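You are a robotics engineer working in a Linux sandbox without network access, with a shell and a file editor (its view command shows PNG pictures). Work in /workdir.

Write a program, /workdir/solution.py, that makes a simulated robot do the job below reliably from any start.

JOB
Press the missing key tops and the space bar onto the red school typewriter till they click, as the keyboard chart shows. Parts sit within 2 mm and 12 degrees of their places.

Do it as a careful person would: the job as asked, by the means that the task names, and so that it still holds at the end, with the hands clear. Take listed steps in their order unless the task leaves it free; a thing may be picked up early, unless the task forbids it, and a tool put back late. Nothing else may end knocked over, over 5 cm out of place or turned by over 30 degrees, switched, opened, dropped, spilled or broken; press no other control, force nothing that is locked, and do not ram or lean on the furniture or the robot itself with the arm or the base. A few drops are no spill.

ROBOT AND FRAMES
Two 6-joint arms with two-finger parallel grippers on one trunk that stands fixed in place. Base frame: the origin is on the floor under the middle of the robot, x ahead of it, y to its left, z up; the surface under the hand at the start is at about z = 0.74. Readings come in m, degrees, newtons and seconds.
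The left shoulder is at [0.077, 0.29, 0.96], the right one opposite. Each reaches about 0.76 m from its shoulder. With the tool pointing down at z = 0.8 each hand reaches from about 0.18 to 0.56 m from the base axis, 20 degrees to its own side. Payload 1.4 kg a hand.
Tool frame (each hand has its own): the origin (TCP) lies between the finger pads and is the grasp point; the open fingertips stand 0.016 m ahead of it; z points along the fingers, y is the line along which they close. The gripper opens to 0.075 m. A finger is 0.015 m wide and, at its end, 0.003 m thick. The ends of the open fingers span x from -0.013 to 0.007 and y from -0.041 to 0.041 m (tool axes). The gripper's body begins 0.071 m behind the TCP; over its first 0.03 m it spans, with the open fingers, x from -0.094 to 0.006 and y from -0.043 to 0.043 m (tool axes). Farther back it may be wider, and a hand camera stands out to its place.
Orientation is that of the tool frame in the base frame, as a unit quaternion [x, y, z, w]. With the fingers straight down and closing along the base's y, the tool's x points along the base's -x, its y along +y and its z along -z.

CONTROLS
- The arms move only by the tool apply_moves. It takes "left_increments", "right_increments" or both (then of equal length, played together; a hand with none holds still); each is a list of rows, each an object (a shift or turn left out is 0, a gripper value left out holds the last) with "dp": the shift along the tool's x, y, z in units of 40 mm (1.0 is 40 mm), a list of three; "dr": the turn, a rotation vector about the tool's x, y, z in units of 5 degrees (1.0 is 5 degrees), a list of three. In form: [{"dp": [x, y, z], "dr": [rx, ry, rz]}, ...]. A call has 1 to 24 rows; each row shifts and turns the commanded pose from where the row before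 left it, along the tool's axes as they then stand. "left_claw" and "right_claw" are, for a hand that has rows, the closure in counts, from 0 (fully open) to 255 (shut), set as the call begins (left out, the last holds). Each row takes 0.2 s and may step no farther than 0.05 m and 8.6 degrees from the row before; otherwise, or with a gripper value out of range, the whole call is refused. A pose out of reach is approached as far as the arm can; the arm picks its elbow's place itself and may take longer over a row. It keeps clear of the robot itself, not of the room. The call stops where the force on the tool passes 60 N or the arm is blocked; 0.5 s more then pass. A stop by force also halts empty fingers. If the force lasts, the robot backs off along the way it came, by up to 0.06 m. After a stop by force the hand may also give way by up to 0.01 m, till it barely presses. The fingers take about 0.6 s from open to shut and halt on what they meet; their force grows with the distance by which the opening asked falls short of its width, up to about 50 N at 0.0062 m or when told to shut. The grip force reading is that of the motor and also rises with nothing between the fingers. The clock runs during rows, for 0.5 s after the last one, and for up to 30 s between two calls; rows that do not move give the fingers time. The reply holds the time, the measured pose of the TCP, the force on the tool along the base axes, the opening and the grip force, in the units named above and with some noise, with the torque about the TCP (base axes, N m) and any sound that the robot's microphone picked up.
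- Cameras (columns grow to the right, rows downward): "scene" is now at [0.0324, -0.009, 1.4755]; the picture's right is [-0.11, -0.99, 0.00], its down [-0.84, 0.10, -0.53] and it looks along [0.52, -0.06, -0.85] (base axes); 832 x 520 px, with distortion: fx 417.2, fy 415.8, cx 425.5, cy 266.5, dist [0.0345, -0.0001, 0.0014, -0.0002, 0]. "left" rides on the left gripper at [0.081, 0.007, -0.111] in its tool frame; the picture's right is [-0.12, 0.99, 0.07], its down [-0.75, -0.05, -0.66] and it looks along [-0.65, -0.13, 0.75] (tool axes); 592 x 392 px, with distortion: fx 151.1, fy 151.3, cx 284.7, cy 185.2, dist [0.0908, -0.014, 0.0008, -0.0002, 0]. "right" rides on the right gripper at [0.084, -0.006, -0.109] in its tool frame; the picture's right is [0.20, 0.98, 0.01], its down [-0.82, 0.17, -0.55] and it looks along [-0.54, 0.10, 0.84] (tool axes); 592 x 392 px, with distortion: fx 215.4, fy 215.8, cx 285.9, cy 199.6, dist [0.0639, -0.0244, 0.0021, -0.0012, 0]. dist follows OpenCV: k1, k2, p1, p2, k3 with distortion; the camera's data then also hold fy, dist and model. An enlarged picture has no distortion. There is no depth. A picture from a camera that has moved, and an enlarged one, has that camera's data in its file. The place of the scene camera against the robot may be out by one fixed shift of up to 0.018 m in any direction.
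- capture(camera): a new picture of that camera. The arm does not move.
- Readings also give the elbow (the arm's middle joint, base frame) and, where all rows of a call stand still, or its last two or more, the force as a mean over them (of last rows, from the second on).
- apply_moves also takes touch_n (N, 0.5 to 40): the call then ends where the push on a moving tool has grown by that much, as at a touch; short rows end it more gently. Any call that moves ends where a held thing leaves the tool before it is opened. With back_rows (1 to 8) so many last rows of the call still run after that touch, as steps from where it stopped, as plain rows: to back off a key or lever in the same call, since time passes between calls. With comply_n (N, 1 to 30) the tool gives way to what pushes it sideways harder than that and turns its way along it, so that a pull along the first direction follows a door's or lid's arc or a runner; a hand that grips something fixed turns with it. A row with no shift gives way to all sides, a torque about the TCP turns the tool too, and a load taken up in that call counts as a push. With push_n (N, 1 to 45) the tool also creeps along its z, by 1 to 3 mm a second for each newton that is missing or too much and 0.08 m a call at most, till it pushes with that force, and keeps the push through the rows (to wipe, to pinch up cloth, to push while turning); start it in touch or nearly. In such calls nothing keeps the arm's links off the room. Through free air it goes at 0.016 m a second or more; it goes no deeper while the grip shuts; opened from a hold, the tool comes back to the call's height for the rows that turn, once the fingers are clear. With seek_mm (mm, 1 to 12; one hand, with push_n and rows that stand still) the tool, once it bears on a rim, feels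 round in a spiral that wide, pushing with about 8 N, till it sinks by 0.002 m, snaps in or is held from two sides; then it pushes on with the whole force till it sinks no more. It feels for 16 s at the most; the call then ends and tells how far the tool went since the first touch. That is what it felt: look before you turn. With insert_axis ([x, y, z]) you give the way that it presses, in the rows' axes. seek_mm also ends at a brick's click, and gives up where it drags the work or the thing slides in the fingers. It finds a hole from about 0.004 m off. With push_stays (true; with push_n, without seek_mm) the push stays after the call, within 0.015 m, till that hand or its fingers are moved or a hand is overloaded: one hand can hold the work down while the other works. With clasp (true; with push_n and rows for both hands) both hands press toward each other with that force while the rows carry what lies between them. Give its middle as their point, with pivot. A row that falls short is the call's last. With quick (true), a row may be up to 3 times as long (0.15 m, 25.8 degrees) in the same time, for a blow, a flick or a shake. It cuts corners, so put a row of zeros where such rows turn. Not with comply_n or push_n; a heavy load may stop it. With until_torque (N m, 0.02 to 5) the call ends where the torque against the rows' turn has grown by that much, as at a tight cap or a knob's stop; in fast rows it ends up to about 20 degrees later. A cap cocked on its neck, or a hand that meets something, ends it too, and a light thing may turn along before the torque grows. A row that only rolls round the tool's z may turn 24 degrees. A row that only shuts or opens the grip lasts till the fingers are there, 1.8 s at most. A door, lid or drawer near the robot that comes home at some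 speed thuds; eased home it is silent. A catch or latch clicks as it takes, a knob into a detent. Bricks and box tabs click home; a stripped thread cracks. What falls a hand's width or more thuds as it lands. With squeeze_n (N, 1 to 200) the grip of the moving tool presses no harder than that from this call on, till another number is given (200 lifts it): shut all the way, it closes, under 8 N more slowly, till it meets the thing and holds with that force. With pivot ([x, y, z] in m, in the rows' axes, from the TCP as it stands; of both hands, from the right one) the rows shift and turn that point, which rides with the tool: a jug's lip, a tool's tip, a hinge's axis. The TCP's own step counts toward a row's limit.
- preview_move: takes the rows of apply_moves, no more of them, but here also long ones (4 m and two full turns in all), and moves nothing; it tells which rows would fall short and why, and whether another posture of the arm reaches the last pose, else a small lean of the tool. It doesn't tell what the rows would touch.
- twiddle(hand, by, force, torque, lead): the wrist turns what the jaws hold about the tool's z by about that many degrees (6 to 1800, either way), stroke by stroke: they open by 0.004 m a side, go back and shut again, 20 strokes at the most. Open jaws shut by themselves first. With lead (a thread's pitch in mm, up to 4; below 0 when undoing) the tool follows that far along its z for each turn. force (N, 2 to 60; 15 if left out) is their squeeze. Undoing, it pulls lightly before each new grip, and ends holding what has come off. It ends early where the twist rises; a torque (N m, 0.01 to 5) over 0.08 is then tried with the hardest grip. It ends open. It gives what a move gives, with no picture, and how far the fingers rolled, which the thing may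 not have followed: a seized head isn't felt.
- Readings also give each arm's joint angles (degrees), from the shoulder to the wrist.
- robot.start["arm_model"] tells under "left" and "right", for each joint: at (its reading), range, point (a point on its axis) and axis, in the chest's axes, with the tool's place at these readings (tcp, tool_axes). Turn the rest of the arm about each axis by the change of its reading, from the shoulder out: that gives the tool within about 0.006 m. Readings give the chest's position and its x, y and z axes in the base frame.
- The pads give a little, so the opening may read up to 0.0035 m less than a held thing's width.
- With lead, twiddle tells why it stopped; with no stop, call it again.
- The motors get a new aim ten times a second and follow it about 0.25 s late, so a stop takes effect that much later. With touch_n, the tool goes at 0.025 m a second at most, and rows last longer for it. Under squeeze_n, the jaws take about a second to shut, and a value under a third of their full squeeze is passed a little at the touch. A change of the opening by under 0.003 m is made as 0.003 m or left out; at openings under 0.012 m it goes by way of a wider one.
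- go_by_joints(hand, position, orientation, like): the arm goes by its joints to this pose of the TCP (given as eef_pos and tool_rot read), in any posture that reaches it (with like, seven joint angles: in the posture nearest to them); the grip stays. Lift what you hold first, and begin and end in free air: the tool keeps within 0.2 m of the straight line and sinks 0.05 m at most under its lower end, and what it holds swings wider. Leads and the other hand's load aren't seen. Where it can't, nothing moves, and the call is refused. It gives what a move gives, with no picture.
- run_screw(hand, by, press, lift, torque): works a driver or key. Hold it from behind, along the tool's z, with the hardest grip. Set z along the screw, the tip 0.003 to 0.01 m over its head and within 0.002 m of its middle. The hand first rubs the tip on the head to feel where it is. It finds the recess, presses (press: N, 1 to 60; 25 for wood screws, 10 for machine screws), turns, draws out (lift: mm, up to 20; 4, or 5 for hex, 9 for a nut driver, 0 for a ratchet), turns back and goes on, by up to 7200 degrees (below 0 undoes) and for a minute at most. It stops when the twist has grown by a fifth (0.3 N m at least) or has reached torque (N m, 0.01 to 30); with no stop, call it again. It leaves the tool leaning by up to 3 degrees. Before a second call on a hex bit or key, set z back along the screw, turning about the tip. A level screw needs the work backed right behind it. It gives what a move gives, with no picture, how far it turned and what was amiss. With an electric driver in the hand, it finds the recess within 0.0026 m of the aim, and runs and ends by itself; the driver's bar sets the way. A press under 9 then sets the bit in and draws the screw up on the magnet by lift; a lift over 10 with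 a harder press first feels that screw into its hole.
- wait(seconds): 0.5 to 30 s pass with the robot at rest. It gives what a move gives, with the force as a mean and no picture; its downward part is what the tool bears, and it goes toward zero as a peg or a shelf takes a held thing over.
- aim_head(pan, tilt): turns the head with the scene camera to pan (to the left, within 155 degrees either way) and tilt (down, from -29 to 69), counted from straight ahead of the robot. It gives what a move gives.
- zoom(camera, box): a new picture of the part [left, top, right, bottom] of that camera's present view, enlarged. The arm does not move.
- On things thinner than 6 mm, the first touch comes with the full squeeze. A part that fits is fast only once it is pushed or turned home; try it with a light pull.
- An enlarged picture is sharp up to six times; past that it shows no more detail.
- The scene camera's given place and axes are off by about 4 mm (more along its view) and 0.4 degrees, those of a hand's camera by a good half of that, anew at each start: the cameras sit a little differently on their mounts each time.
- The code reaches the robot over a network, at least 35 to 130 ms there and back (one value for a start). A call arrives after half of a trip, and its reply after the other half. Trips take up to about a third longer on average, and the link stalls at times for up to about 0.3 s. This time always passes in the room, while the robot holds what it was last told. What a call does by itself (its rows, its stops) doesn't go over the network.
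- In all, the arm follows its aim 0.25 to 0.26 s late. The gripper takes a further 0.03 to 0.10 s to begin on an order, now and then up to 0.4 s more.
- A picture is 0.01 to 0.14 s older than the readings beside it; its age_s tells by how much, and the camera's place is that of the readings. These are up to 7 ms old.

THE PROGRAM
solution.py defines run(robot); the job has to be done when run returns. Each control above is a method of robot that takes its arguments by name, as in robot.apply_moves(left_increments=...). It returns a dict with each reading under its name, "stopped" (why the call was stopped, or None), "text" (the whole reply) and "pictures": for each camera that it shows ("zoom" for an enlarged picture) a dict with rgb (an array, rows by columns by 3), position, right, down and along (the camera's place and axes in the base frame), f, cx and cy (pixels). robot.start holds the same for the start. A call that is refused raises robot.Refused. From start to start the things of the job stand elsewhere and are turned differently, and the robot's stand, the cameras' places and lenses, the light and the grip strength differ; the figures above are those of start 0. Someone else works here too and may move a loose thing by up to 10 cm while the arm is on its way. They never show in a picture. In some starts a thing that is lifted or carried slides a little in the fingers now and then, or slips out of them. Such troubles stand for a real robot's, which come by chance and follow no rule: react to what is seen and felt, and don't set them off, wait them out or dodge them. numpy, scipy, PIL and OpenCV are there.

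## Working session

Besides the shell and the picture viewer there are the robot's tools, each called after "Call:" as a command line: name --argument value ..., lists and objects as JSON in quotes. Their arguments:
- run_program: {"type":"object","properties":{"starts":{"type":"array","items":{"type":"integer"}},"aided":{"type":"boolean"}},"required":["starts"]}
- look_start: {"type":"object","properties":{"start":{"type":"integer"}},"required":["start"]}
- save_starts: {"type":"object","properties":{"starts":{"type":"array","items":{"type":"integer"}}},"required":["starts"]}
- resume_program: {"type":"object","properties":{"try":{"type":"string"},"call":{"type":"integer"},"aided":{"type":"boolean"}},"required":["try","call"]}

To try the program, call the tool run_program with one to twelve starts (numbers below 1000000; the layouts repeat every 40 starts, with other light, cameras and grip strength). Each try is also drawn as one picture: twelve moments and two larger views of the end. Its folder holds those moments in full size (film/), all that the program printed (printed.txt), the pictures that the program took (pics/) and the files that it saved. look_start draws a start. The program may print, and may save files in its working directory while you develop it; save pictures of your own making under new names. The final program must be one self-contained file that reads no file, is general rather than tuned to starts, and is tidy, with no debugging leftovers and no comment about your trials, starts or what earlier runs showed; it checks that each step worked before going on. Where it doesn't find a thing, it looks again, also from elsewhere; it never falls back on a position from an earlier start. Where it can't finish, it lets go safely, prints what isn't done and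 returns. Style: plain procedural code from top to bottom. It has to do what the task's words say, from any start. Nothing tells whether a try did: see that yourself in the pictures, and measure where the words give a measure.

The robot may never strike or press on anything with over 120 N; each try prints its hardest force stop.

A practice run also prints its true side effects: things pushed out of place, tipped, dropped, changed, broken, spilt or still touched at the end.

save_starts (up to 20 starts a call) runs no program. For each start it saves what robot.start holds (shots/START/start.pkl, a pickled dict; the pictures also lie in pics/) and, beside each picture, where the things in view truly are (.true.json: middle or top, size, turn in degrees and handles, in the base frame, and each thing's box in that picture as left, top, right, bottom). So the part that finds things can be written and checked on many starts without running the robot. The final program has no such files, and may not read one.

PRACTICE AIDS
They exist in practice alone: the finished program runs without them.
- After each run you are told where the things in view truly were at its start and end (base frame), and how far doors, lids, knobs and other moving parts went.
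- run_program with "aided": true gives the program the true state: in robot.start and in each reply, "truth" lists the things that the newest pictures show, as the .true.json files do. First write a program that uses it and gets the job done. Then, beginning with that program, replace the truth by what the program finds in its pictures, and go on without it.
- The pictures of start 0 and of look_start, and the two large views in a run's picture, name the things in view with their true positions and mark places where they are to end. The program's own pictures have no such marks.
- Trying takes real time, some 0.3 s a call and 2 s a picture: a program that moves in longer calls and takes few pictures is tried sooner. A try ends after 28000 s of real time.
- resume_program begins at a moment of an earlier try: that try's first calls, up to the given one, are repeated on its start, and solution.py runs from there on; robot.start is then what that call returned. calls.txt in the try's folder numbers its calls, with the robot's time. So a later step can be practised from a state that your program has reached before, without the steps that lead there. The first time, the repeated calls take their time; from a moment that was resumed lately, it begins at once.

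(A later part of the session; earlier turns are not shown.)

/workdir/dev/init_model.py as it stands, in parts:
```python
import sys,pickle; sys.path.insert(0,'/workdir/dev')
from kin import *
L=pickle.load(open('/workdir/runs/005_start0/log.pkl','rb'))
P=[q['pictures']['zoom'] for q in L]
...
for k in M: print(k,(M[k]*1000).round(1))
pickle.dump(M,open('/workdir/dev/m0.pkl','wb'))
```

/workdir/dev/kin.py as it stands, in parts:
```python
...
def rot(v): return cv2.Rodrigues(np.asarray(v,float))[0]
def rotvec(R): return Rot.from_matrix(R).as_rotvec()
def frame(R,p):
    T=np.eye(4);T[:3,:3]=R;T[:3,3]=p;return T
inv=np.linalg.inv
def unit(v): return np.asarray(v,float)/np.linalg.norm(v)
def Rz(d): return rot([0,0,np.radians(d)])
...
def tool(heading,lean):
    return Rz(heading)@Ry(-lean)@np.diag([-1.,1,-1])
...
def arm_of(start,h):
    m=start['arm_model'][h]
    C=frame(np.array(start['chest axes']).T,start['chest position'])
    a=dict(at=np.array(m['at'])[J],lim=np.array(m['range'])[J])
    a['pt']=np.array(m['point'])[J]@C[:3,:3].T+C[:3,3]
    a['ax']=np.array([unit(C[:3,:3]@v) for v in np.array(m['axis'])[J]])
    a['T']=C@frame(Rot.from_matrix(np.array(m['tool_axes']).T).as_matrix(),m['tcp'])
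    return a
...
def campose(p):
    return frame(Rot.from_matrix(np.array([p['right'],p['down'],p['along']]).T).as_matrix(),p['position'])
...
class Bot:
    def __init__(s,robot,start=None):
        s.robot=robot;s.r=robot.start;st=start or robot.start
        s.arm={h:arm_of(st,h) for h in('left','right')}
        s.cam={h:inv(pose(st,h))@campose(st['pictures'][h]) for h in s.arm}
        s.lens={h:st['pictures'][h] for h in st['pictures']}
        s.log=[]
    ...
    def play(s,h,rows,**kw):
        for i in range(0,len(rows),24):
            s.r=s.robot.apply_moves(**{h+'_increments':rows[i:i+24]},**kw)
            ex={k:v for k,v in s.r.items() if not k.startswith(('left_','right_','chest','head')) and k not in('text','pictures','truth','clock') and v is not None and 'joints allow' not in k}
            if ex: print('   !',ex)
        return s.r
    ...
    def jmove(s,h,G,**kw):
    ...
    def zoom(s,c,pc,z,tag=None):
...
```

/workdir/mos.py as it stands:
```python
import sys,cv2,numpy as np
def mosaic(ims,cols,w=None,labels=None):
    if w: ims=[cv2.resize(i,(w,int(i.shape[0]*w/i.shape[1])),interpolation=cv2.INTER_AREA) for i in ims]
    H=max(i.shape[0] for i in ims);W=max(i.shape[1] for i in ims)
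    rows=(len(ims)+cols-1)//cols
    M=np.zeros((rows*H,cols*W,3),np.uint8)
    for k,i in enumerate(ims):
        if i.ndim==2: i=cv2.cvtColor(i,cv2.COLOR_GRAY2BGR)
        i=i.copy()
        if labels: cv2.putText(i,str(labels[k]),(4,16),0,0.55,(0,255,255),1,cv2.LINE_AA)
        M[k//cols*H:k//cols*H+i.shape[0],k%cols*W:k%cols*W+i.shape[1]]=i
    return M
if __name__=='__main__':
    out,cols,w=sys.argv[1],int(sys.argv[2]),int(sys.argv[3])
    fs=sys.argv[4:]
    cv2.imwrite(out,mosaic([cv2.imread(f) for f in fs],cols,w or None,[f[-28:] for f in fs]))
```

```bash
cd /workdir; cat > dev/ba.py <<'E'
import sys,pickle; sys.path.insert(0,'/workdir/dev');sys.path.insert(0,'/workdir')
from kin import *
from mos import mosaic
from scipy.optimize import least_squares
from scipy.sparse import lil_matrix
def Kof(p): return np.array([[p['f'],0,p['cx']],[0,p['f'],p['cy']],[0,0,1]])
def gray(p):
    if 'g' not in p: p['g']=p['rgb'].astype(np.float32).mean(2)
    return p['g']
def proj(p,T,X):
    c=np.asarray(X)@T[:3,:3].T+T[:3,3];return c[...,:2]/c[...,2:]*p['f']+[p['cx'],p['cy']]
def Hof(p,T,c,nx,ny,res):
    S=np.array([[res,0,c[0]-nx*res],[0,-res,c[1]+ny*res],[0,0,c[2]],[0,0,1]])
    return Kof(p)@T[:3]@S
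def patch(p,T,c,nx,ny,res,im=None):
    return cv2.warpPerspective(gray(p) if im is None else im,Hof(p,T,c,nx,ny,res),(2*nx+1,2*ny+1),flags=cv2.INTER_CUBIC|cv2.WARP_INVERSE_MAP,borderMode=cv2.BORDER_REPLICATE)
def peak(R):
    _,v,_,(x,y)=cv2.minMaxLoc(R)
    if not(0<x<R.shape[1]-1 and 0<y<R.shape[0]-1): return 0,0,0
    f=lambda a,b,c:0.5*(a-c)/min(a-2*b+c,-1e-9)
    return v,x+f(*R[y,x-1:x+2])-(R.shape[1]-1)/2,y+f(*R[y-1:y+2,x])-(R.shape[0]-1)/2
RES=1e-4
def match(p,T,M,G,rad,k=1,thr=0.7):
    out={}
    H,W=p['rgb'].shape[:2]
    for n,c in M.items():
        g=G[n] if k==1 else cv2.GaussianBlur(G[n],(0,0),k/2)[(G[n].shape[0]//2)%k::k,(G[n].shape[1]//2)%k::k]
        r=int(rad/RES/k)
        im=patch(p,T,c,g.shape[1]//2+r,g.shape[0]//2+r,RES*k)
        v,dx,dy=peak(cv2.matchTemplate(im,g,cv2.TM_CCOEFF_NORMED))
        X=c+[dx*RES*k,-dy*RES*k,0]
        uv=proj(p,T,X+np.array([[0,0,0],[1,1,0],[1,-1,0],[-1,1,0],[-1,-1,0]])*[G[n].shape[1]*RES/2,G[n].shape[0]*RES/2,0])
        if v>thr and (uv>0).all() and (uv<[W-1,H-1]).all(): out[n]=(uv[0],v)
    return out
def pnp(p,T,M,o,tol):
    ns=list(o)
    if len(ns)<5: return None
    X=np.array([M[n] for n in ns]);U=np.array([o[n][0] for n in ns])
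    best=None
    rng=np.random.default_rng(0)
    for i in range(200):
        s=rng.choice(len(ns),3,replace=False)
        _,rv,tv=cv2.solveP3P(X[s],U[s],Kof(p),None,cv2.SOLVEPNP_AP3P)
        for r,t in zip(rv,tv):
            if not np.isfinite(r).all(): continue
            T1=frame(rot(r.ravel()),t.ravel())
            if np.linalg.norm(rotvec(T1[:3,:3]@T[:3,:3].T))>0.25: continue
            e=np.minimum(np.linalg.norm(proj(p,T1,X)-U,axis=1),tol)
            if best is None or e.sum()<best[0]: best=(e.sum(),T1,e<tol)
    if best is None or best[2].sum()<5: return None
    k=best[2];T=best[1]
    s=least_squares(lambda x:(proj(p,frame(rot(x[:3]),x[3:])@T,X[k])-U[k]).ravel(),np.zeros(6),loss='soft_l1')
    return frame(rot(s.x[:3]),s.x[3:])@T,{n:o[n] for n,a in zip(ns,k) if a},np.abs(s.fun).mean()
def bundle(P,Ts,obs,M):
    ns=list(M);X0=np.array([M[n] for n in ns]);ids=list(Ts)
    def un(x): return X0+x[:X0.size].reshape(-1,3),{i:frame(rot(v[:3]),v[3:])@Ts[i] for i,v in zip(ids,x[X0.size:].reshape(-1,6))}
    idx={i:[ns.index(n) for n in obs[i]] for i in ids};U={i:np.array([v[0] for v in obs[i].values()]) for i in ids}
    def f(x):
        X,T=un(x)
        return np.concatenate([(proj(P[i],T[i],X[idx[i]])-U[i]).ravel() for i in ids]+[x[:X0.size]*30])
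    x=np.zeros(X0.size+6*len(ids))
    for it in range(6):
        r=f(x);Jm=np.array([(f(x+1e-6*e)-r)/1e-6 for e in np.eye(len(x))]).T
        w=1/np.sqrt(1+(r/0.5)**2)
        x-=np.linalg.lstsq(Jm*w[:,None],r*w,rcond=None)[0]
    X,T=un(x);print('ba',np.abs(f(x)).mean(),len(ids))
    return dict(zip(ns,X)),T
def retemplate(P,Ts,obs,M,G):
    for n in M:
        acc=0;ws=0
        for i in Ts:
            if n not in obs[i]: continue
            c=Ts[i][:3,:3]@M[n]+Ts[i][:3,3];cs=abs(unit(c)@Ts[i][:3,2]);w=(P[i]['f']/c[2]/5000*cs)**4*obs[i][n][1]**8
            g=patch(P[i],Ts[i],M[n],G[n].shape[1]//2,G[n].shape[0]//2,RES)
            acc=acc+w*g/np.percentile(g,75);ws+=w
        if ws: G[n]=(acc/ws).astype(np.float32)
if __name__=='__main__':
    M=pickle.load(open('/workdir/dev/m0.pkl','rb'))
    L=[q['pictures']['zoom'] for q in pickle.load(open('/workdir/runs/005_start0/log.pkl','rb'))]
    P=[L[0],L[7],L[8]]+pickle.load(open('/workdir/runs/006_start0/log.pkl','rb'))[:37]
    W=frame(Rz(-87),[0.537,-0.037,0.74])
    size=lambda n:(62,30) if n in('BACK','LOCK','TAB','REL') else (42,42)
    G={n:patch(P[0],inv(campose(P[0]))@W,M[n],*size(n),RES) for n in M}
    Ts={}
    for it in range(4):
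        obs={}
        for i,p in enumerate(P):
            T=Ts.pop(i,None)
            if T is None:
                T=inv(campose(p))@W
                s=pnp(p,T,M,match(p,T,M,G,0.025,3,0.6),6)
                if s is None: continue
                T=s[0]
            s=pnp(p,T,M,match(p,T,M,G,0.003,1,0.8),6)
            if s: Ts[i],obs[i]=s[:2]
        M,Ts=bundle(P,Ts,obs,M)
        retemplate(P,Ts,obs,M,G)
    for k in M: print(k,(M[k]*1000).round(2))
    for i in Ts:
        D=Ts[i]@inv(W)@campose(P[i]);print(i,P[i].get('tag'),len(obs[i]),((W@inv(Ts[i]))[:3,3]-P[i]['position']).round(4)*1000,np.degrees(rotvec((W@inv(Ts[i]))[:3,:3]@campose(P[i])[:3,:3].T)).round(1))
    pickle.dump((M,G,Ts,obs),open('/workdir/dev/m1.pkl','wb'))
    cv2.imwrite('/workdir/tmp/a.png',mosaic([np.clip(g*200,0,255).astype(np.uint8) for g in G.values()],10))
E
time python3 dev/ba.py
```

```text
ba 0.04544197517577099 30
ba 0.028560791367195665 34
ba 0.027566028198543667 34
ba 0.0276037402161612 34
BACK [-99.58 -49.57  66.68]
2 [-76.53 -49.96  66.58]
3 [-58.17 -50.05  66.52]
4 [-39.86 -49.59  66.47]
5 [-21.6  -49.13  66.44]
6 [ -2.86 -49.26  66.39]
7 [ 15.67 -48.91  66.36]
8 [ 34.08 -48.81  66.29]
9 [ 52.68 -48.33  66.24]
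0 [ 71.25 -48.34  66.18]
- [ 89.23 -47.73  66.08]
TAB [112.72 -47.63  66.12]
Q [-86.05 -68.7   57.64]
W [-67.6  -68.91  57.61]
E [-49.12 -69.    57.56]
R [-30.88 -68.68  57.52]
T [-12.56 -68.25  57.48]
Y [  5.79 -67.84  57.44]
U [ 24.16 -67.83  57.41]
I [ 42.54 -67.92  57.33]
O [ 61.17 -67.55  57.28]
P [ 79.37 -67.63  57.23]
half [ 98.07 -67.07  57.18]
LOCK [-98.42 -84.39  48.74]
; [ 84.32 -85.07  48.22]
cent [102.47 -85.1   48.17]
REL [116.91 -79.29  53.2 ]
, [  56.79 -104.86   39.27]
. [  75.32 -104.53   39.21]
/ [  93.73 -104.86   39.3 ]
0 None 30 [ -6.9 -10.8  -2.7] [ 0.6 -0.5  0.4]
1 None 23 [-4.5  5.7 -3.8] [-2.4 -0.9  3.1]
2 None 9 [-4.3  5.5 -3.8] [-2.4 -0.9  3.1]
3 ('kb', 0, 0, 0) 26 [-5.6  7.2 -3.7] [-2.5 -1.   3.3]
4 ('kb', 0, 0, -0.07) 10 [-5.8  6.9 -4. ] [-2.4 -1.   3.4]
5 ('kb', 0, 0, 0) 14 [-5.5  7.  -3.7] [-2.5 -0.9  3.3]
6 ('kb', 0, 0, 0.07) 14 [-5.8  7.2 -4. ] [-2.5 -1.   3.3]
7 ('kb', 0, -20, 0) 14 [-3.9  7.  -4.3] [-1.7 -1.1  3.9]
9 ('kb', 0, -20, 0) 7 [-3.7  7.  -4.2] [-1.7 -1.1  3.9]
10 ('kb', 0, -20, 0.07) 11 [-4.6  6.6 -4.9] [-1.6 -1.3  3.9]
11 ('kb', 0, 20, 0) 28 [-4.7  4.4 -4.4] [-3.1 -0.9  2.4]
12 ('kb', 0, 20, -0.07) 8 [-4.8  4.3 -4.2] [-3.1 -0.9  2.4]
13 ('kb', 0, 20, 0) 11 [-4.7  4.3 -4.2] [-3.1 -0.9  2.4]
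14 ('kb', 0, 20, 0.07) 13 [-4.6  4.4 -4.3] [-3.1 -0.9  2.4]
15 ('kb', 0, 45, 0) 19 [-4.7  2.8 -4.6] [-3.5 -0.9  1.3]
16 ('kb', 0, 45, -0.07) 10 [-4.7  2.6 -4.6] [-3.5 -0.9  1.4]
17 ('kb', 0, 45, 0) 13 [-4.7  2.7 -4.7] [-3.5 -0.9  1.3]
18 ('kb', 0, 45, 0.07) 13 [-4.7  2.8 -4.7] [-3.5 -0.9  1.3]
19 ('kb', 35, 30, 0) 26 [-2.6  5.2 -1.1] [-3.2 -1.1  1.9]
20 ('kb', 35, 30, -0.07) 10 [-2.6  5.2 -1. ] [-3.3 -1.1  1.9]
21 ('kb', 35, 30, 0) 11 [-2.8  5.5 -1. ] [-3.3 -1.1  1.8]
22 ('kb', 35, 30, 0.07) 10 [-2.7  5.7 -1.3] [-3.4 -1.2  1.8]
23 ('kb', 70, 35, 0) 23 [0.6 7.2 0.6] [-3.1 -1.5  2. ]
24 ('kb', 70, 35, -0.07) 14 [0.6 7.1 1. ] [-3.1 -1.4  2. ]
25 ('kb', 70, 35, 0) 14 [0.6 7.2 0.9] [-3.1 -1.4  2. ]
26 ('kb', 70, 35, 0.07) 9 [0.5 7.2 0.4] [-3.  -1.5  2. ]
27 ('kb', 90, 45, 0) 13 [2.2 8.3 1. ] [-2.9 -1.7  2.1]
28 ('kb', 90, 45, -0.07) 14 [2.1 8.3 1. ] [-2.9 -1.7  2.1]
29 ('kb', 90, 45, 0) 14 [2.1 8.2 1. ] [-2.9 -1.7  2.1]
31 ('kb', -30, 30, 0) 28 [-7.   3.7 -5.9] [-3.1 -0.8  2.5]
32 ('kb', -30, 30, -0.07) 6 [-7.3  4.4 -6.2] [-3.2 -0.9  2.3]
33 ('kb', -30, 30, 0) 20 [-7.2  3.5 -6. ] [-3.1 -0.8  2.5]
34 ('kb', -30, 30, 0.07) 18 [-7.1  3.6 -6. ] [-3.1 -0.8  2.5]
39 ('step', 0, 0.3) 23 [-6.1  5.1 -4.2] [-3.2 -1.   2.5]
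real	0m18.227s
user	0m20.989s
sys	0m0.079s
```

View /workdir/tmp/a.png

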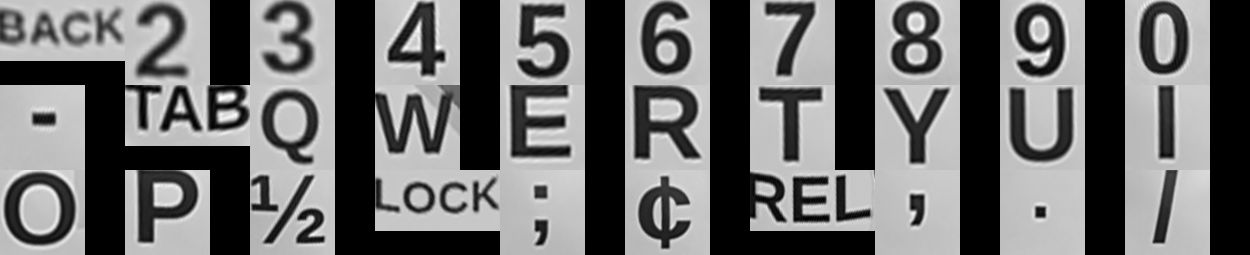

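```bash
cd /workdir; cat > dev/ba2.py <<'E'
from ba import *
M,G,Ts,obs=pickle.load(open('/workdir/dev/m1.pkl','rb'))
L=[q['pictures']['zoom'] for q in pickle.load(open('/workdir/runs/005_start0/log.pkl','rb'))]
P=[L[0],L[7],L[8]]+pickle.load(open('/workdir/runs/006_start0/log.pkl','rb'))[:37]
B={n:np.zeros((181,201),np.float32) for n in M}
for it in range(3):
    retemplate(P,Ts,obs,M,B)
    for n in M:
        w=68 if n in('BACK','LOCK','TAB','REL') else 52
        g=cv2.resize(B[n][90-52:90+53,100-w:100+w+1],None,fx=5,fy=5,interpolation=cv2.INTER_CUBIC)<0.55
        ys,xs=np.nonzero(g)
        M[n]=M[n]+np.array([(xs.min()+xs.max()+1-g.shape[1])/10,-(ys.min()+ys.max()+1-g.shape[0])/10,0])*RES
    r1=np.array([M[n] for n in '4567890']);r2=np.array([M[n] for n in 'ERTYUIOP'])
    ex=unit(np.polyfit(range(7),r1,1)[0]+np.polyfit(range(8),r2,1)[0])
    ez=unit(np.cross(ex,[0,1,0]));R=np.array([ex,np.cross(ez,ex),ez]).T
    M={n:R.T@v for n,v in M.items()};Ts={i:T@frame(R,[0,0,0]) for i,T in Ts.items()}
# tilt about x: the plane of the decals
for a in np.arange(-2,2.1,0.5):
    R=Rx(a);M2={n:R.T@v for n,v in M.items() if n in 'RTYU5678'};T2={i:T@frame(R,[0,0,0]) for i,T in Ts.items()}
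    G2={n:np.zeros((85,85),np.float32) for n in M2};retemplate(P,T2,obs,M2,G2)
    print(a,np.mean([v[1] for i in T2 for v in match(P[i],T2[i],M2,G2,0.001,1,0.9).values()]))
retemplate(P,Ts,obs,M,B)
for k in M: print(k,(M[k]*1000).round(2))
pickle.dump((M,B,Ts,obs),open('/workdir/dev/m2.pkl','wb'))
ims=[]
for i in (7,9,10,5):
    ims.append(patch(P[i],Ts[i],M['T']+[0,0.009,0],400,190,RES,P[i]['rgb'][...,::-1].copy()))
cv2.imwrite('/workdir/tmp/a.png',np.vstack([mosaic([np.clip(g*200,0,255).astype(np.uint8) for g in B.values()],8)[:,:1602],mosaic(ims,2)]))
E
cd dev; python3 ba2.py
```

```text
-2.0 0.9583727523684502
-1.5 0.9610953952955164
-1.0 0.962162083567995
-0.5 0.9634229655037383
0.0 0.9633999174101311
0.5 0.9634753365737165
1.0 0.9627844527789524
1.5 0.9629032339663864
2.0 0.9636058580307734
BACK [-100.4   -48.25   66.42]
2 [-77.96 -48.72  66.38]
3 [-59.43 -48.69  66.36]
4 [-40.81 -48.69  66.37]
5 [-22.33 -48.71  66.38]
6 [ -3.83 -48.76  66.38]
7 [ 12.55 -47.57  66.4 ]
8 [ 33.15 -48.78  66.38]
9 [ 49.53 -47.57  66.37]
0 [ 70.09 -48.8   66.36]
- [ 88.59 -44.57  66.31]
TAB [111.91 -49.11  66.41]
Q [-87.34 -67.52  57.41]
W [-68.16 -65.67  57.44]
E [-50.36 -67.61  57.43]
R [-32.   -67.68  57.44]
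T [-15.37 -66.59  57.45]
Y [  3.67 -66.62  57.45]
U [ 21.94 -66.66  57.47]
I [ 38.03 -67.11  57.44]
O [ 59.86 -67.99  57.44]
P [ 78.37 -67.99  57.44]
half [ 95.76 -66.65  57.43]
LOCK [-99.65 -82.97  48.48]
; [ 85.3  -85.22  48.44]
cent [ 98.91 -85.62  48.44]
REL [115.71 -80.83  53.51]
, [  55.28 -105.34   39.42]
. [  73.64 -105.47   39.4 ]
/ [  89.01 -104.68   39.54]
```

View /workdir/tmp/a.png

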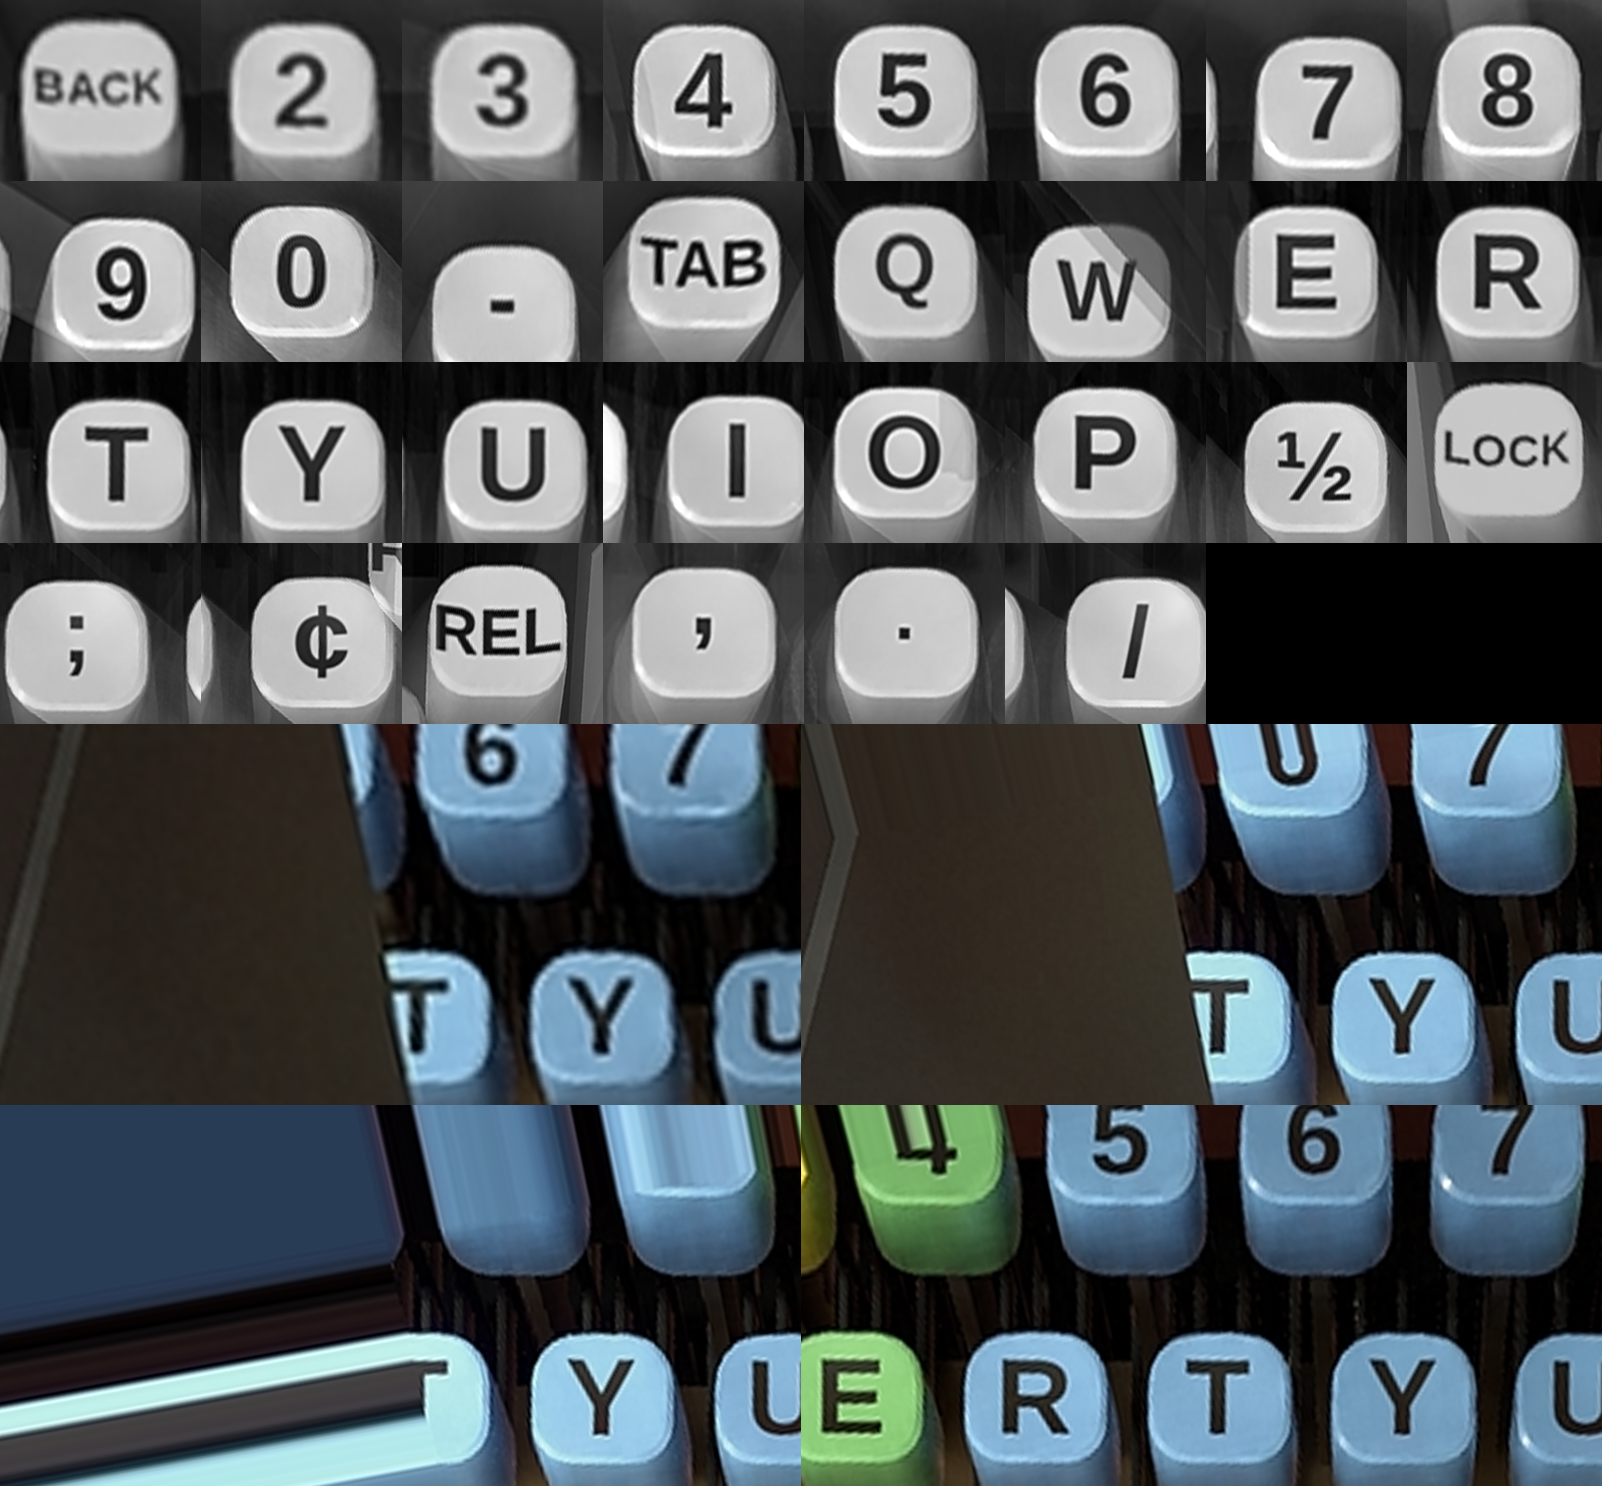

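```bash
cd /workdir; cat > dev/ba2.py <<'E'
from ba import *
M,G,Ts,obs=pickle.load(open('/workdir/dev/m1.pkl','rb'))
L=[q['pictures']['zoom'] for q in pickle.load(open('/workdir/runs/005_start0/log.pkl','rb'))]
P=[L[0],L[7],L[8]]+pickle.load(open('/workdir/runs/006_start0/log.pkl','rb'))[:37]
B={n:np.zeros((181,201),np.float32) for n in M}
def bbox(b):
    g=(cv2.resize(b,None,fx=5,fy=5,interpolation=cv2.INTER_CUBIC)<0.55).astype(np.uint8)
    n,lab,st,_=cv2.connectedComponentsWithStats(g)
    ok=[i for i in range(1,n) if st[i,0]>120 and st[i,1]>170 and st[i,0]+st[i,2]<885 and st[i,1]+st[i,3]<735 and st[i,4]>300]
    ys,xs=np.nonzero(np.isin(lab,ok))
    return np.array([(xs.min()+xs.max()+1-g.shape[1])/10,-(ys.min()+ys.max()+1-g.shape[0])/10,0])*RES,np.ptp(xs)/50,np.ptp(ys)/50
for it in range(3):
    retemplate(P,Ts,obs,M,B)
    for n in M: M[n]=M[n]+bbox(B[n])[0]
    r1=np.array([M[n] for n in '234567890']);r2=np.array([M[n] for n in 'ERTYUIOP'])
    ex=unit(np.polyfit(range(9),r1,1)[0]+np.polyfit(range(8),r2,1)[0])
    ez=unit(np.cross(ex,[0,1,0]));R=np.array([ex,np.cross(ez,ex),ez]).T
    M={n:R.T@v for n,v in M.items()};Ts={i:T@frame(R,[0,0,0]) for i,T in Ts.items()}
retemplate(P,Ts,obs,M,B)
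for k in M: print(k,(M[k]*1000).round(2),bbox(B[k])[1:])
pickle.dump((M,B,Ts,obs),open('/workdir/dev/m2.pkl','wb'))
# vertical slices through a stem: side (x const) and front (y const)
def plane(i,o,eu,ev,n=150,res=1e-4):
    S=np.c_[np.r_[eu,0]*res,-np.r_[ev,0]*res,np.r_[o-np.array(eu)*n*res+np.array(ev)*n*res,1]]
    im=cv2.warpPerspective(P[i]['rgb'][...,::-1].copy(),Kof(P[i])@Ts[i][:3]@S,(2*n+1,2*n+1),flags=cv2.INTER_CUBIC|cv2.WARP_INVERSE_MAP)
    im=(255*(im/255.)**0.7).astype(np.uint8)
    im[::50,::5]=(0,255,0);im[::5,::50]=(0,255,0);im[n,::2]=(0,0,255);im[::2,n]=(0,0,255)
    return im
ims=[]
for o in (M[';']-[0.0185*3,0,0.007],M[',']-[0.0185*2,0,0.007],np.array([0.0505,-0.125,0.025]),M[',']-[0,0,0.005]):
    ims+=[plane(i,o,[0,1,0],[0,0,1]) for i in (25,29,28)]+[plane(i,o,[1,0,0],[0,0,1]) for i in (13,17)]
cv2.imwrite('/workdir/tmp/a.png',mosaic(ims,5))
E
cd dev; python3 ba2.py
```

```text
Traceback (most recent call last):
  File "/workdir/dev/ba2.py", line 14, in <module>
    for n in M: M[n]=M[n]+bbox(B[n])[0]
                          ~~~~^^^^^^
  File "/workdir/dev/ba2.py", line 11, in bbox
    return np.array([(xs.min()+xs.max()+1-g.shape[1])/10,-(ys.min()+ys.max()+1-g.shape[0])/10,0])*RES,np.ptp(xs)/50,np.ptp(ys)/50
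                      ~~~~~~^^
ValueError: zero-size array to reduction operation minimum which has no identity
```

View /workdir/tmp/a.png

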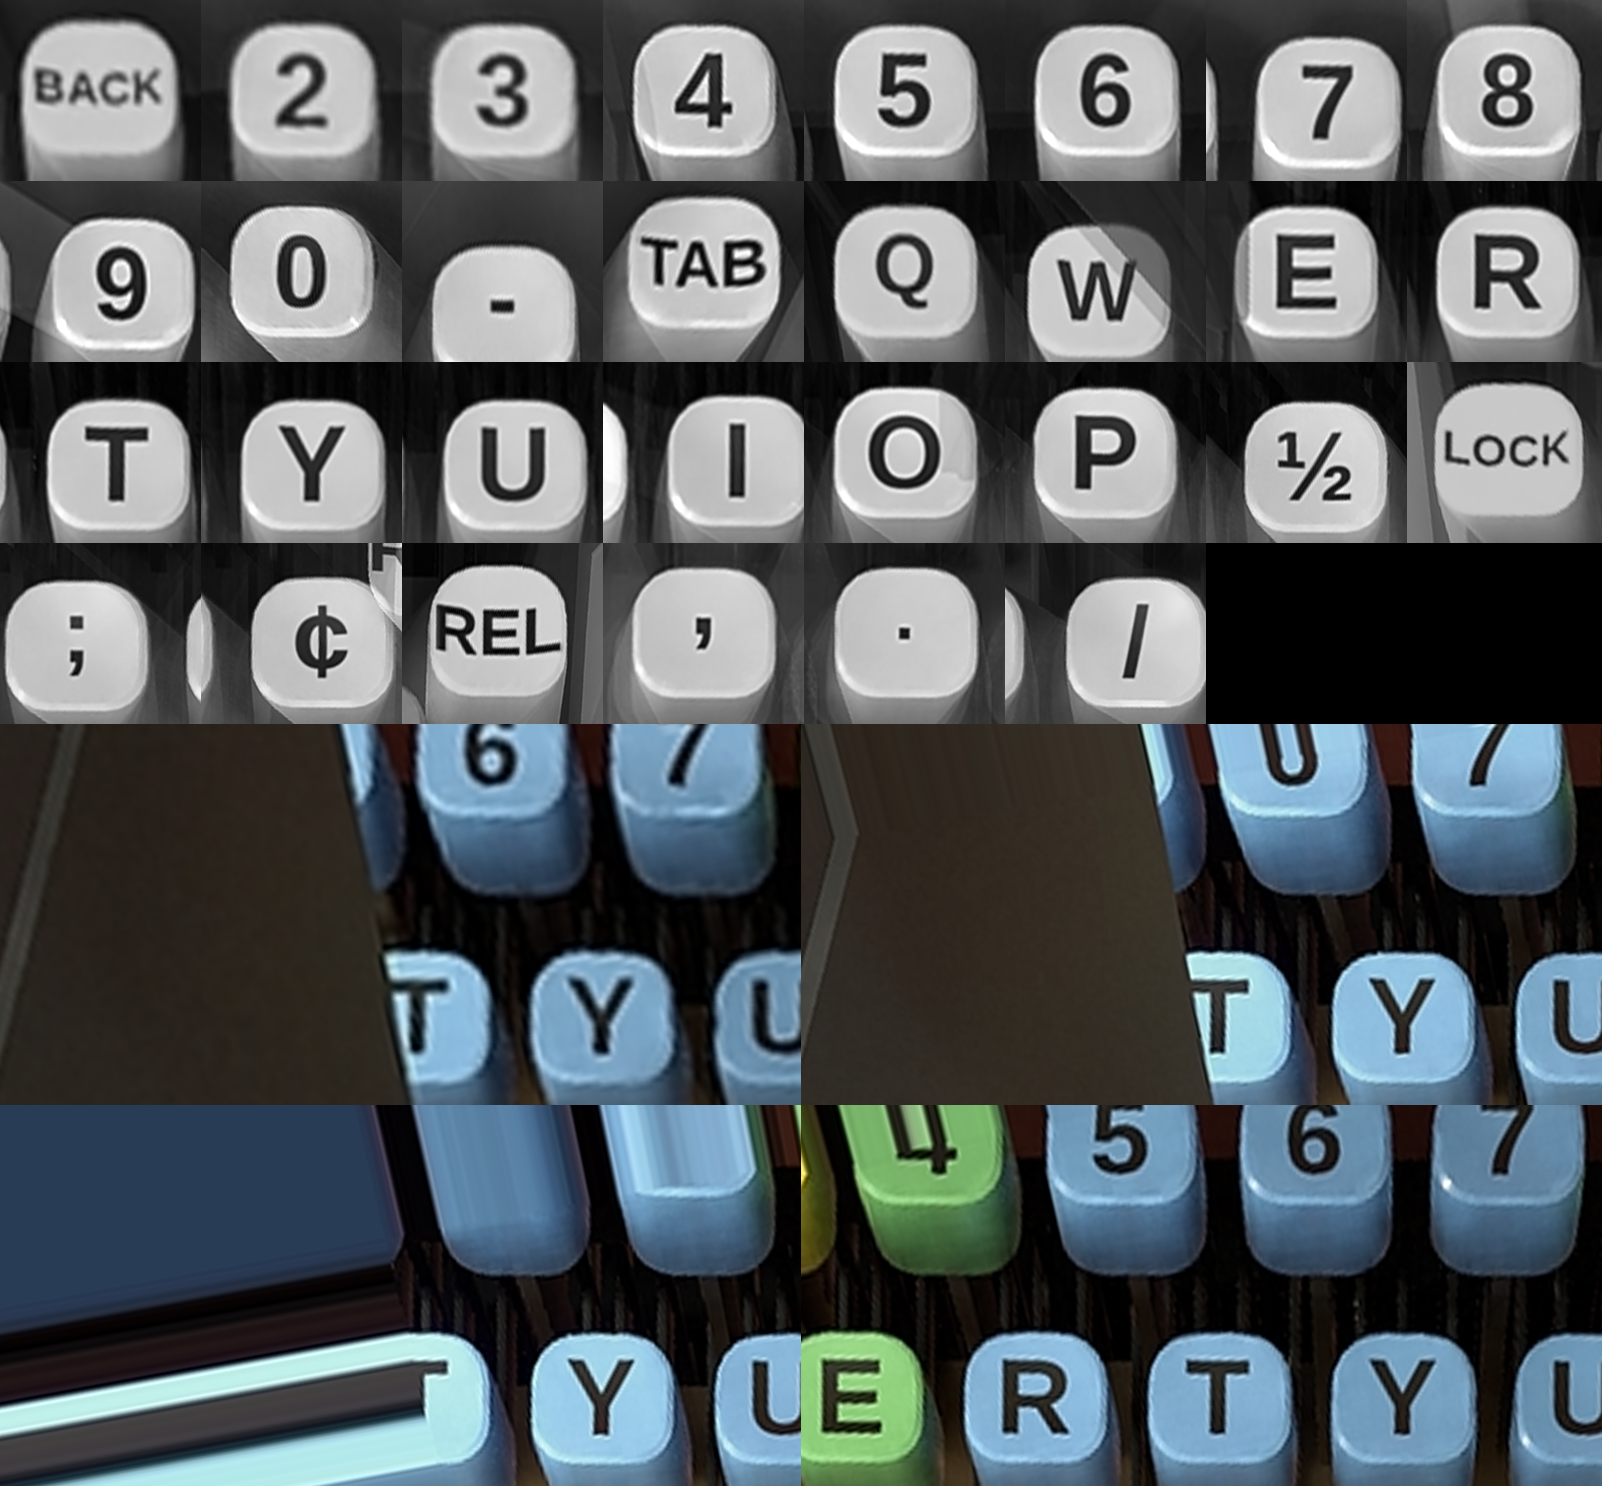

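```bash
cd /workdir/dev; sed -i 's/    ys,xs=np.nonzero(np.isin(lab,ok))/    if not ok: return np.zeros(3),0,0\n    ys,xs=np.nonzero(np.isin(lab,ok))/' ba2.py; rm ../tmp/a.png; python3 ba2.py | sed 's/np.float64//g'
```

```text
BACK [-100.63  -48.07   66.42] ((12.38), (3.38))
2 [-77.85 -48.86  66.38] ((4.98), (7.2))
3 [-59.32 -48.81  66.36] ((4.86), (7.16))
4 [-40.71 -48.77  66.37] ((5.68), (7.32))
5 [-22.24 -48.75  66.38] ((5.12), (7.26))
6 [ -1.41 -49.76  66.39] ((9.56), (9.22))
7 [ 14.74 -48.73  66.4 ] ((4.92), (7.28))
8 [ 33.25 -48.72  66.38] ((5.0), (7.22))
9 [ 51.71 -48.69  66.37] ((4.9), (7.22))
0 [ 70.18 -48.67  66.36] ((4.8), (7.2))
- [ 88.68 -47.9   66.31] ((2.28), (1.16))
TAB [111.97 -47.96  66.41] ((12.4), (4.96))
Q [-87.21 -67.68  57.42] ((5.58), (7.32))
W [-68.52 -68.14  57.44] (0, 0)
E [-50.22 -67.72  57.43] ((5.94), (7.3))
R [-31.87 -67.76  57.44] ((6.54), (7.36))
T [-13.63 -67.78  57.45] ((6.2), (7.36))
Y [  4.83 -67.74  57.45] ((6.42), (7.48))
U [ 23.15 -67.8   57.47] ((6.22), (7.34))
I [ 41.52 -67.84  57.44] ((1.52), (7.24))
O [ 59.99 -67.87  57.44] ((7.04), (7.2))
P [ 78.49 -67.84  57.44] ((5.98), (7.3))
half [ 96.69 -67.85  57.43] ((7.22), (6.8))
LOCK [-99.58 -82.8   48.48] ((12.24), (3.5))
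; [ 83.09 -86.33  48.43] ((1.24), (5.92))
cent [101.06 -86.26  48.44] ((5.14), (7.2))
REL [115.46 -80.24  53.5 ] ((12.4), (5.02))
, [  55.48 -105.24   39.41] ((1.4), (3.08))
. [  73.85 -105.33   39.4 ] ((1.0), (1.08))
/ [  92.21 -105.29   39.54] ((2.48), (7.34))
```

View /workdir/tmp/a.png

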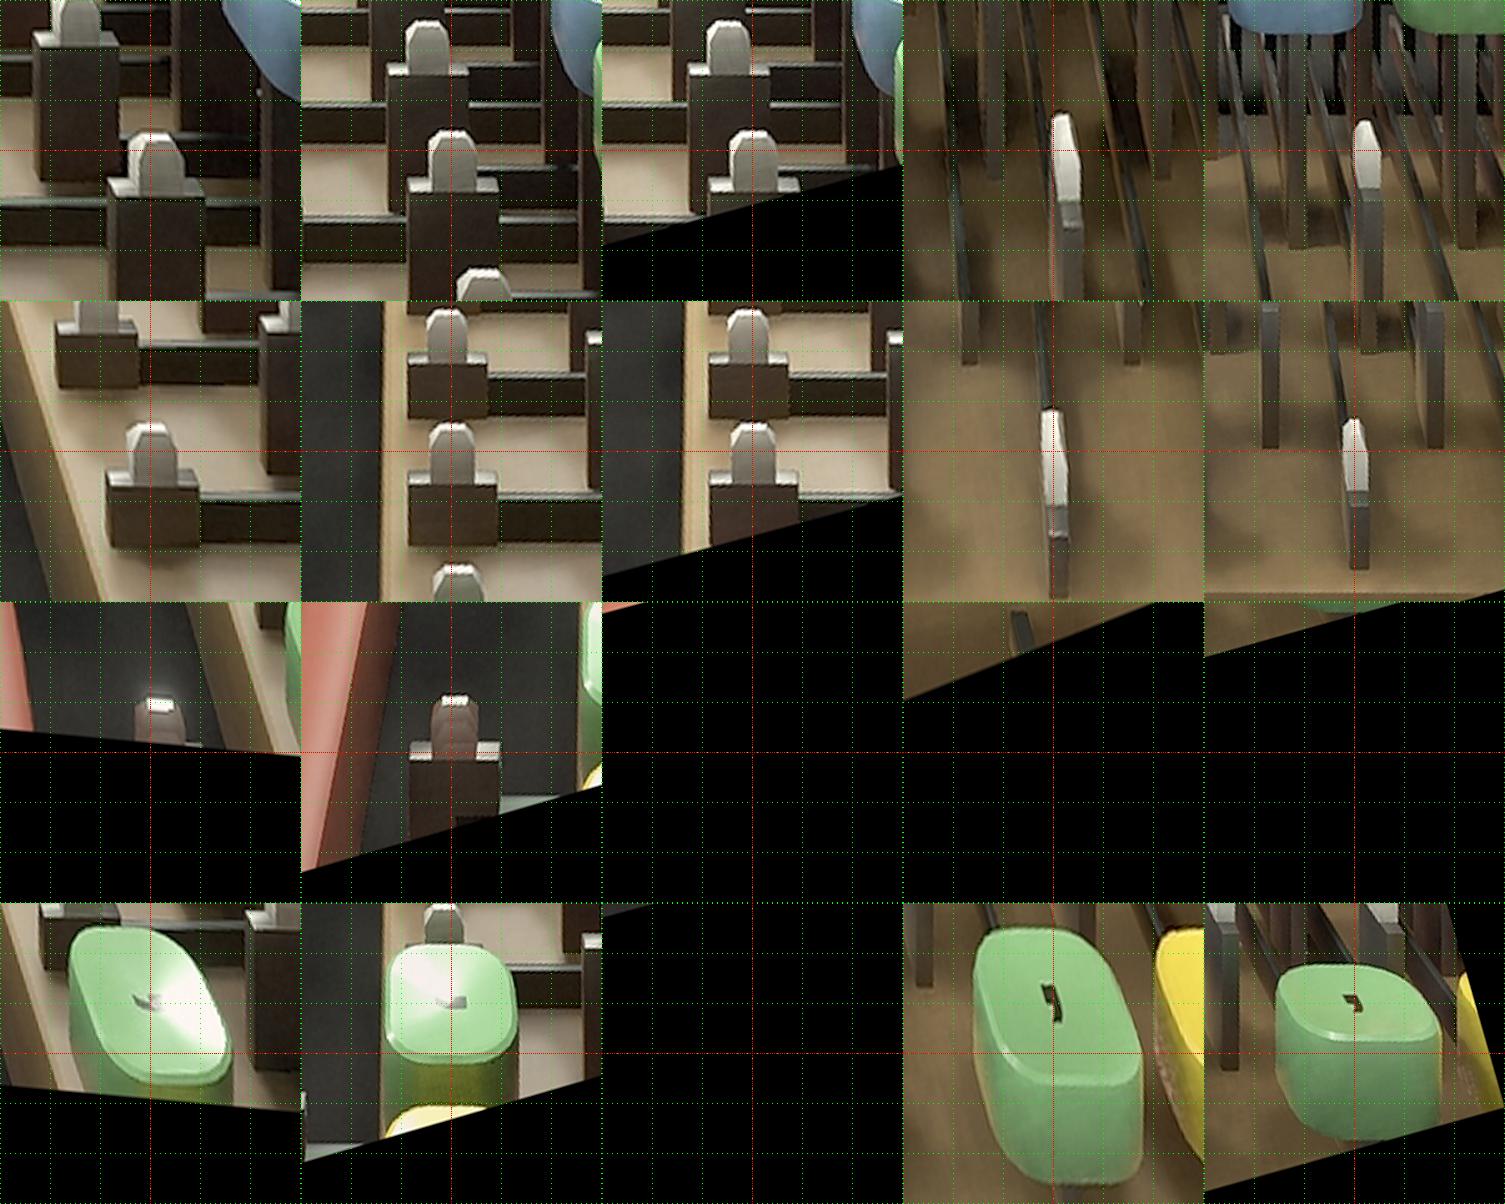

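```bash
cd /workdir; cat > dev/stems.py <<'E'
from ba import *
M,G,Ts,obs=pickle.load(open('/workdir/dev/m2.pkl','rb'))
L=[q['pictures']['zoom'] for q in pickle.load(open('/workdir/runs/005_start0/log.pkl','rb'))]
P=[L[0],L[7],L[8]]+pickle.load(open('/workdir/runs/006_start0/log.pkl','rb'))[:37]
S={n:np.array([83.1-18*(9-i),-86.3,41]) for i,n in enumerate('ASDFGHJKL')}
S.update({n:np.array([55.48-18.37*(7-i),-106,32]) for i,n in enumerate('ZXCVBNM')})
S.update(sl=np.array([-94,-107,32.]),sr=np.array([110,-107,32.]),b0=np.array([-40,-125,27.]),b1=np.array([50.5,-125,27.]))
for n in S:
    X=S[n]/1000
    for it in range(3):
        ob=[]
        for i in Ts:
            uv=proj(P[i],Ts[i],X);s=P[i]['f']/(Ts[i]@np.r_[X,1])[2];r=int(s*0.0045);u,v=uv.round().astype(int)
            g=gray(P[i])[max(v-r,0):v+r+1,max(u-r,0):u+r+1]
            if g.shape!=(2*r+1,2*r+1) or s<2400: continue
            g=cv2.GaussianBlur(g,(0,0),1)
            if g.max()<np.median(g)*1.8+10: continue
            m=g>0.5*(g.max()+np.median(g))
            if m[0].any() or m[-1].any() or m[:,0].any() or m[:,-1].any() or m.sum()<5e-6*s*s: continue
            ys,xs=np.nonzero(m);ob.append((i,np.array([xs.mean()+u-r,ys.mean()+v-r])))
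        if len(ob)<2: break
        s=least_squares(lambda x:np.r_[np.concatenate([proj(P[i],Ts[i],x)-uv for i,uv in ob]),(x[2]-S[n][2]/1000)*2000],X,loss='soft_l1',f_scale=0.3);X=s.x
    print(n,(X*1000).round(2),len(ob))
E
(cd dev; python3 stems.py)
cat > solution.py <<'E'
import sys,pickle; sys.path.insert(0,'/workdir/dev')
from kin import *
def run(robot):
    b=Bot(robot)
    for h,c,sg in(('right',np.array([0.424,-0.302,0.766]),1),('left',np.array([0.412,0.265,0.766]),-1)):
        for hd,lean,off in [(0,0,(0.03,0,0.07)),(0,-20,(0.02,0,0.08)),(0,20,(0.02,0,0.06)),(0,35,(0.0,0,0.06)),(40,15,(0.02,0,0.07)),(80,15,(0.0,0,0.08)),(-40,15,(0.02,0.0,0.07)),(-80,15,(0,0,0.08))]:
            G=frame(tool(hd,lean),c+off)
            if b.jmove(h,G) is None: continue
            for dx,z in((0,1.6),(-0.04,3),(0.03,3.6)):
                P=np.r_[c+[dx,0,0],1]
                b.zoom(h,(inv(b.T(h)@b.cam[h])@P)[:3],z*215/b.lens[h]['f'],('rack',hd,lean,dx))
        b.jmove(h,frame(tool(0,0),c+[-0.02,0,0.07]))
        for claw in(0,60,120,160,190,210,230,255):
            b.play(h,[{}]*3,**{h+'_claw':claw})
            print(h,claw,b.r[h+'_width'],b.r[h+'_grip_force'])
            b.zoom(h,(inv(b.cam[h])@[0,0,0.012,1])[:3],3.5 if claw<100 else 6,('finger',claw))
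        b.play(h,[{}]*3,**{h+'_claw':200})
    b.jmove('left',frame(tool(0,0),[0.3,0.1,0.93]))
    b.jmove('right',frame(tool(90,50),[0.3,0.03,0.96]),right_claw=0)
    for z in(1.5,4): b.zoom('right',(inv(b.T('right')@b.cam['right'])@b.T('left')@[0,0,0,1])[:3],z,('side',))
    b.jmove('left',frame(tool(-90,0),[0.3,0.1,0.93]))
    for z in(1.5,4): b.zoom('right',(inv(b.T('right')@b.cam['right'])@b.T('left')@[0,0,0,1])[:3],z,('side',))
    pickle.dump(b.log,open('log.pkl','wb'))
E
```

```text
A [-80.22 -87.56  41.77] 11
S [-62.09 -87.54  41.74] 11
D [-43.91 -87.58  41.74] 12
F [-25.77 -87.29  41.67] 15
G [ -7.62 -87.14  41.65] 17
H [ 10.53 -87.23  41.72] 16
J [ 28.62 -87.27  41.79] 19
K [ 46.67 -87.13  41.77] 17
L [ 64.9  -86.75  41.56] 16
Z [ -74.21 -105.62   33.27] 8
X [ -55.68 -105.64   33.66] 7
C [ -37.26 -104.74   32.54] 7
V [ -18.65 -105.01   32.73] 8
B [-5.0000e-02 -1.0498e+02  3.2680e+01] 12
N [  18.37 -105.64   33.  ] 13
M [  36.93 -105.22   32.43] 13
sl [ -94.73 -106.08   32.88] 4
sr [ 111.19 -107.03   33.41] 7
b0 [ -40. -125.   27.] 0
b1 [  51.79 -126.13   29.74] 8
```

Call:
run_program --starts '[0]'

```text
start 0: the program ran to its end; ended at 100 s after 101 calls; force stops 0; side effects: none; picture: runs/007_start0/film.png
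truly, at the start (base frame, m): red school typewriter middle [0.537, -0.037, 0.816], turned -87.0 degrees; space bar middle [0.507, -0.298, 0.762], turned -87.0 degrees; letter a key top middle [0.383, -0.304, 0.761], turned -87.0 degrees; letter s key top middle [0.452, 0.314, 0.761], turned -89.0 degrees; letter d key top middle [0.37, 0.265, 0.761], turned -89.0 degrees; letter f key top middle [0.426, -0.349, 0.761], turned -87.0 degrees; letter g key top middle [0.413, 0.218, 0.761], turned -89.0 degrees; letter h key top middle [0.385, -0.351, 0.761], turned -87.0 degrees; letter j key top middle [0.424, -0.302, 0.761], turned -87.0 degrees; letter k key top middle [0.454, 0.219, 0.761], turned -89.0 degrees; letter l key top middle [0.411, 0.313, 0.761], turned -89.0 degrees; letter z key top middle [0.371, 0.217, 0.761], turned -89.0 degrees; letter x key top middle [0.465, -0.3, 0.761], turned -87.0 degrees; letter c key top middle [0.422, -0.255, 0.761], turned -87.0 degrees; letter v key top middle [0.369, 0.312, 0.761], turned -89.0 degrees; letter b key top middle [0.463, -0.252, 0.761], turned -87.0 degrees
truly, at the end (base frame, m): red school typewriter middle [0.537, -0.037, 0.816], turned -87.0 degrees; space bar middle [0.507, -0.298, 0.762], turned -87.0 degrees; letter a key top middle [0.383, -0.304, 0.761], turned -87.0 degrees; letter s key top middle [0.452, 0.314, 0.761], turned -89.0 degrees; letter d key top middle [0.37, 0.265, 0.761], turned -89.0 degrees; letter f key top middle [0.426, -0.349, 0.761], turned -87.0 degrees; letter g key top middle [0.413, 0.218, 0.761], turned -89.0 degrees; letter h key top middle [0.385, -0.351, 0.761], turned -87.0 degrees; letter j key top middle [0.424, -0.302, 0.761], turned -87.0 degrees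; letter k key top middle [0.454, 0.219, 0.761], turned -89.0 degrees; letter l key top middle [0.411, 0.313, 0.761], turned -89.0 degrees; letter z key top middle [0.371, 0.217, 0.761], turned -89.0 degrees; letter x key top middle [0.465, -0.3, 0.761], turned -87.0 degrees; letter c key top middle [0.422, -0.255, 0.761], turned -87.0 degrees; letter v key top middle [0.369, 0.312, 0.761], turned -89.0 degrees; letter b key top middle [0.463, -0.252, 0.761], turned -87.0 degrees
no ik
right 0 0.075 0.2
right 60 0.0571 0.0
right 120 0.04 0.0
right 160 0.028 0.1
right 190 0.019 0.0
right 210 0.0129 0.1
right 230 0.0081 0.0
right 255 0.0 38.7
no ik
left 0 0.075 0.1
left 60 0.0571 0.1
left 120 0.04 0.0
left 160 0.028 0.0
left 190 0.019 0.2
left 210 0.0129 0.0
left 230 0.0081 0.0
left 255 0.0 38.8
   ! {'left hand out of reach, approached as far as the arm can': 'row 6 (row 6: the arm would meet the other arm; short by 0.001 m and 4.0 degrees)'}
```

```bash
cd /workdir; python3 mos.py tmp/a.png 3 0 $(ls runs/007_start0/pics/*zoom.png | sed -n '1p;12p;22p;26p;29p;36p;51p;55p;58p;59p;60p;62p')
```

```text
(no output)
```

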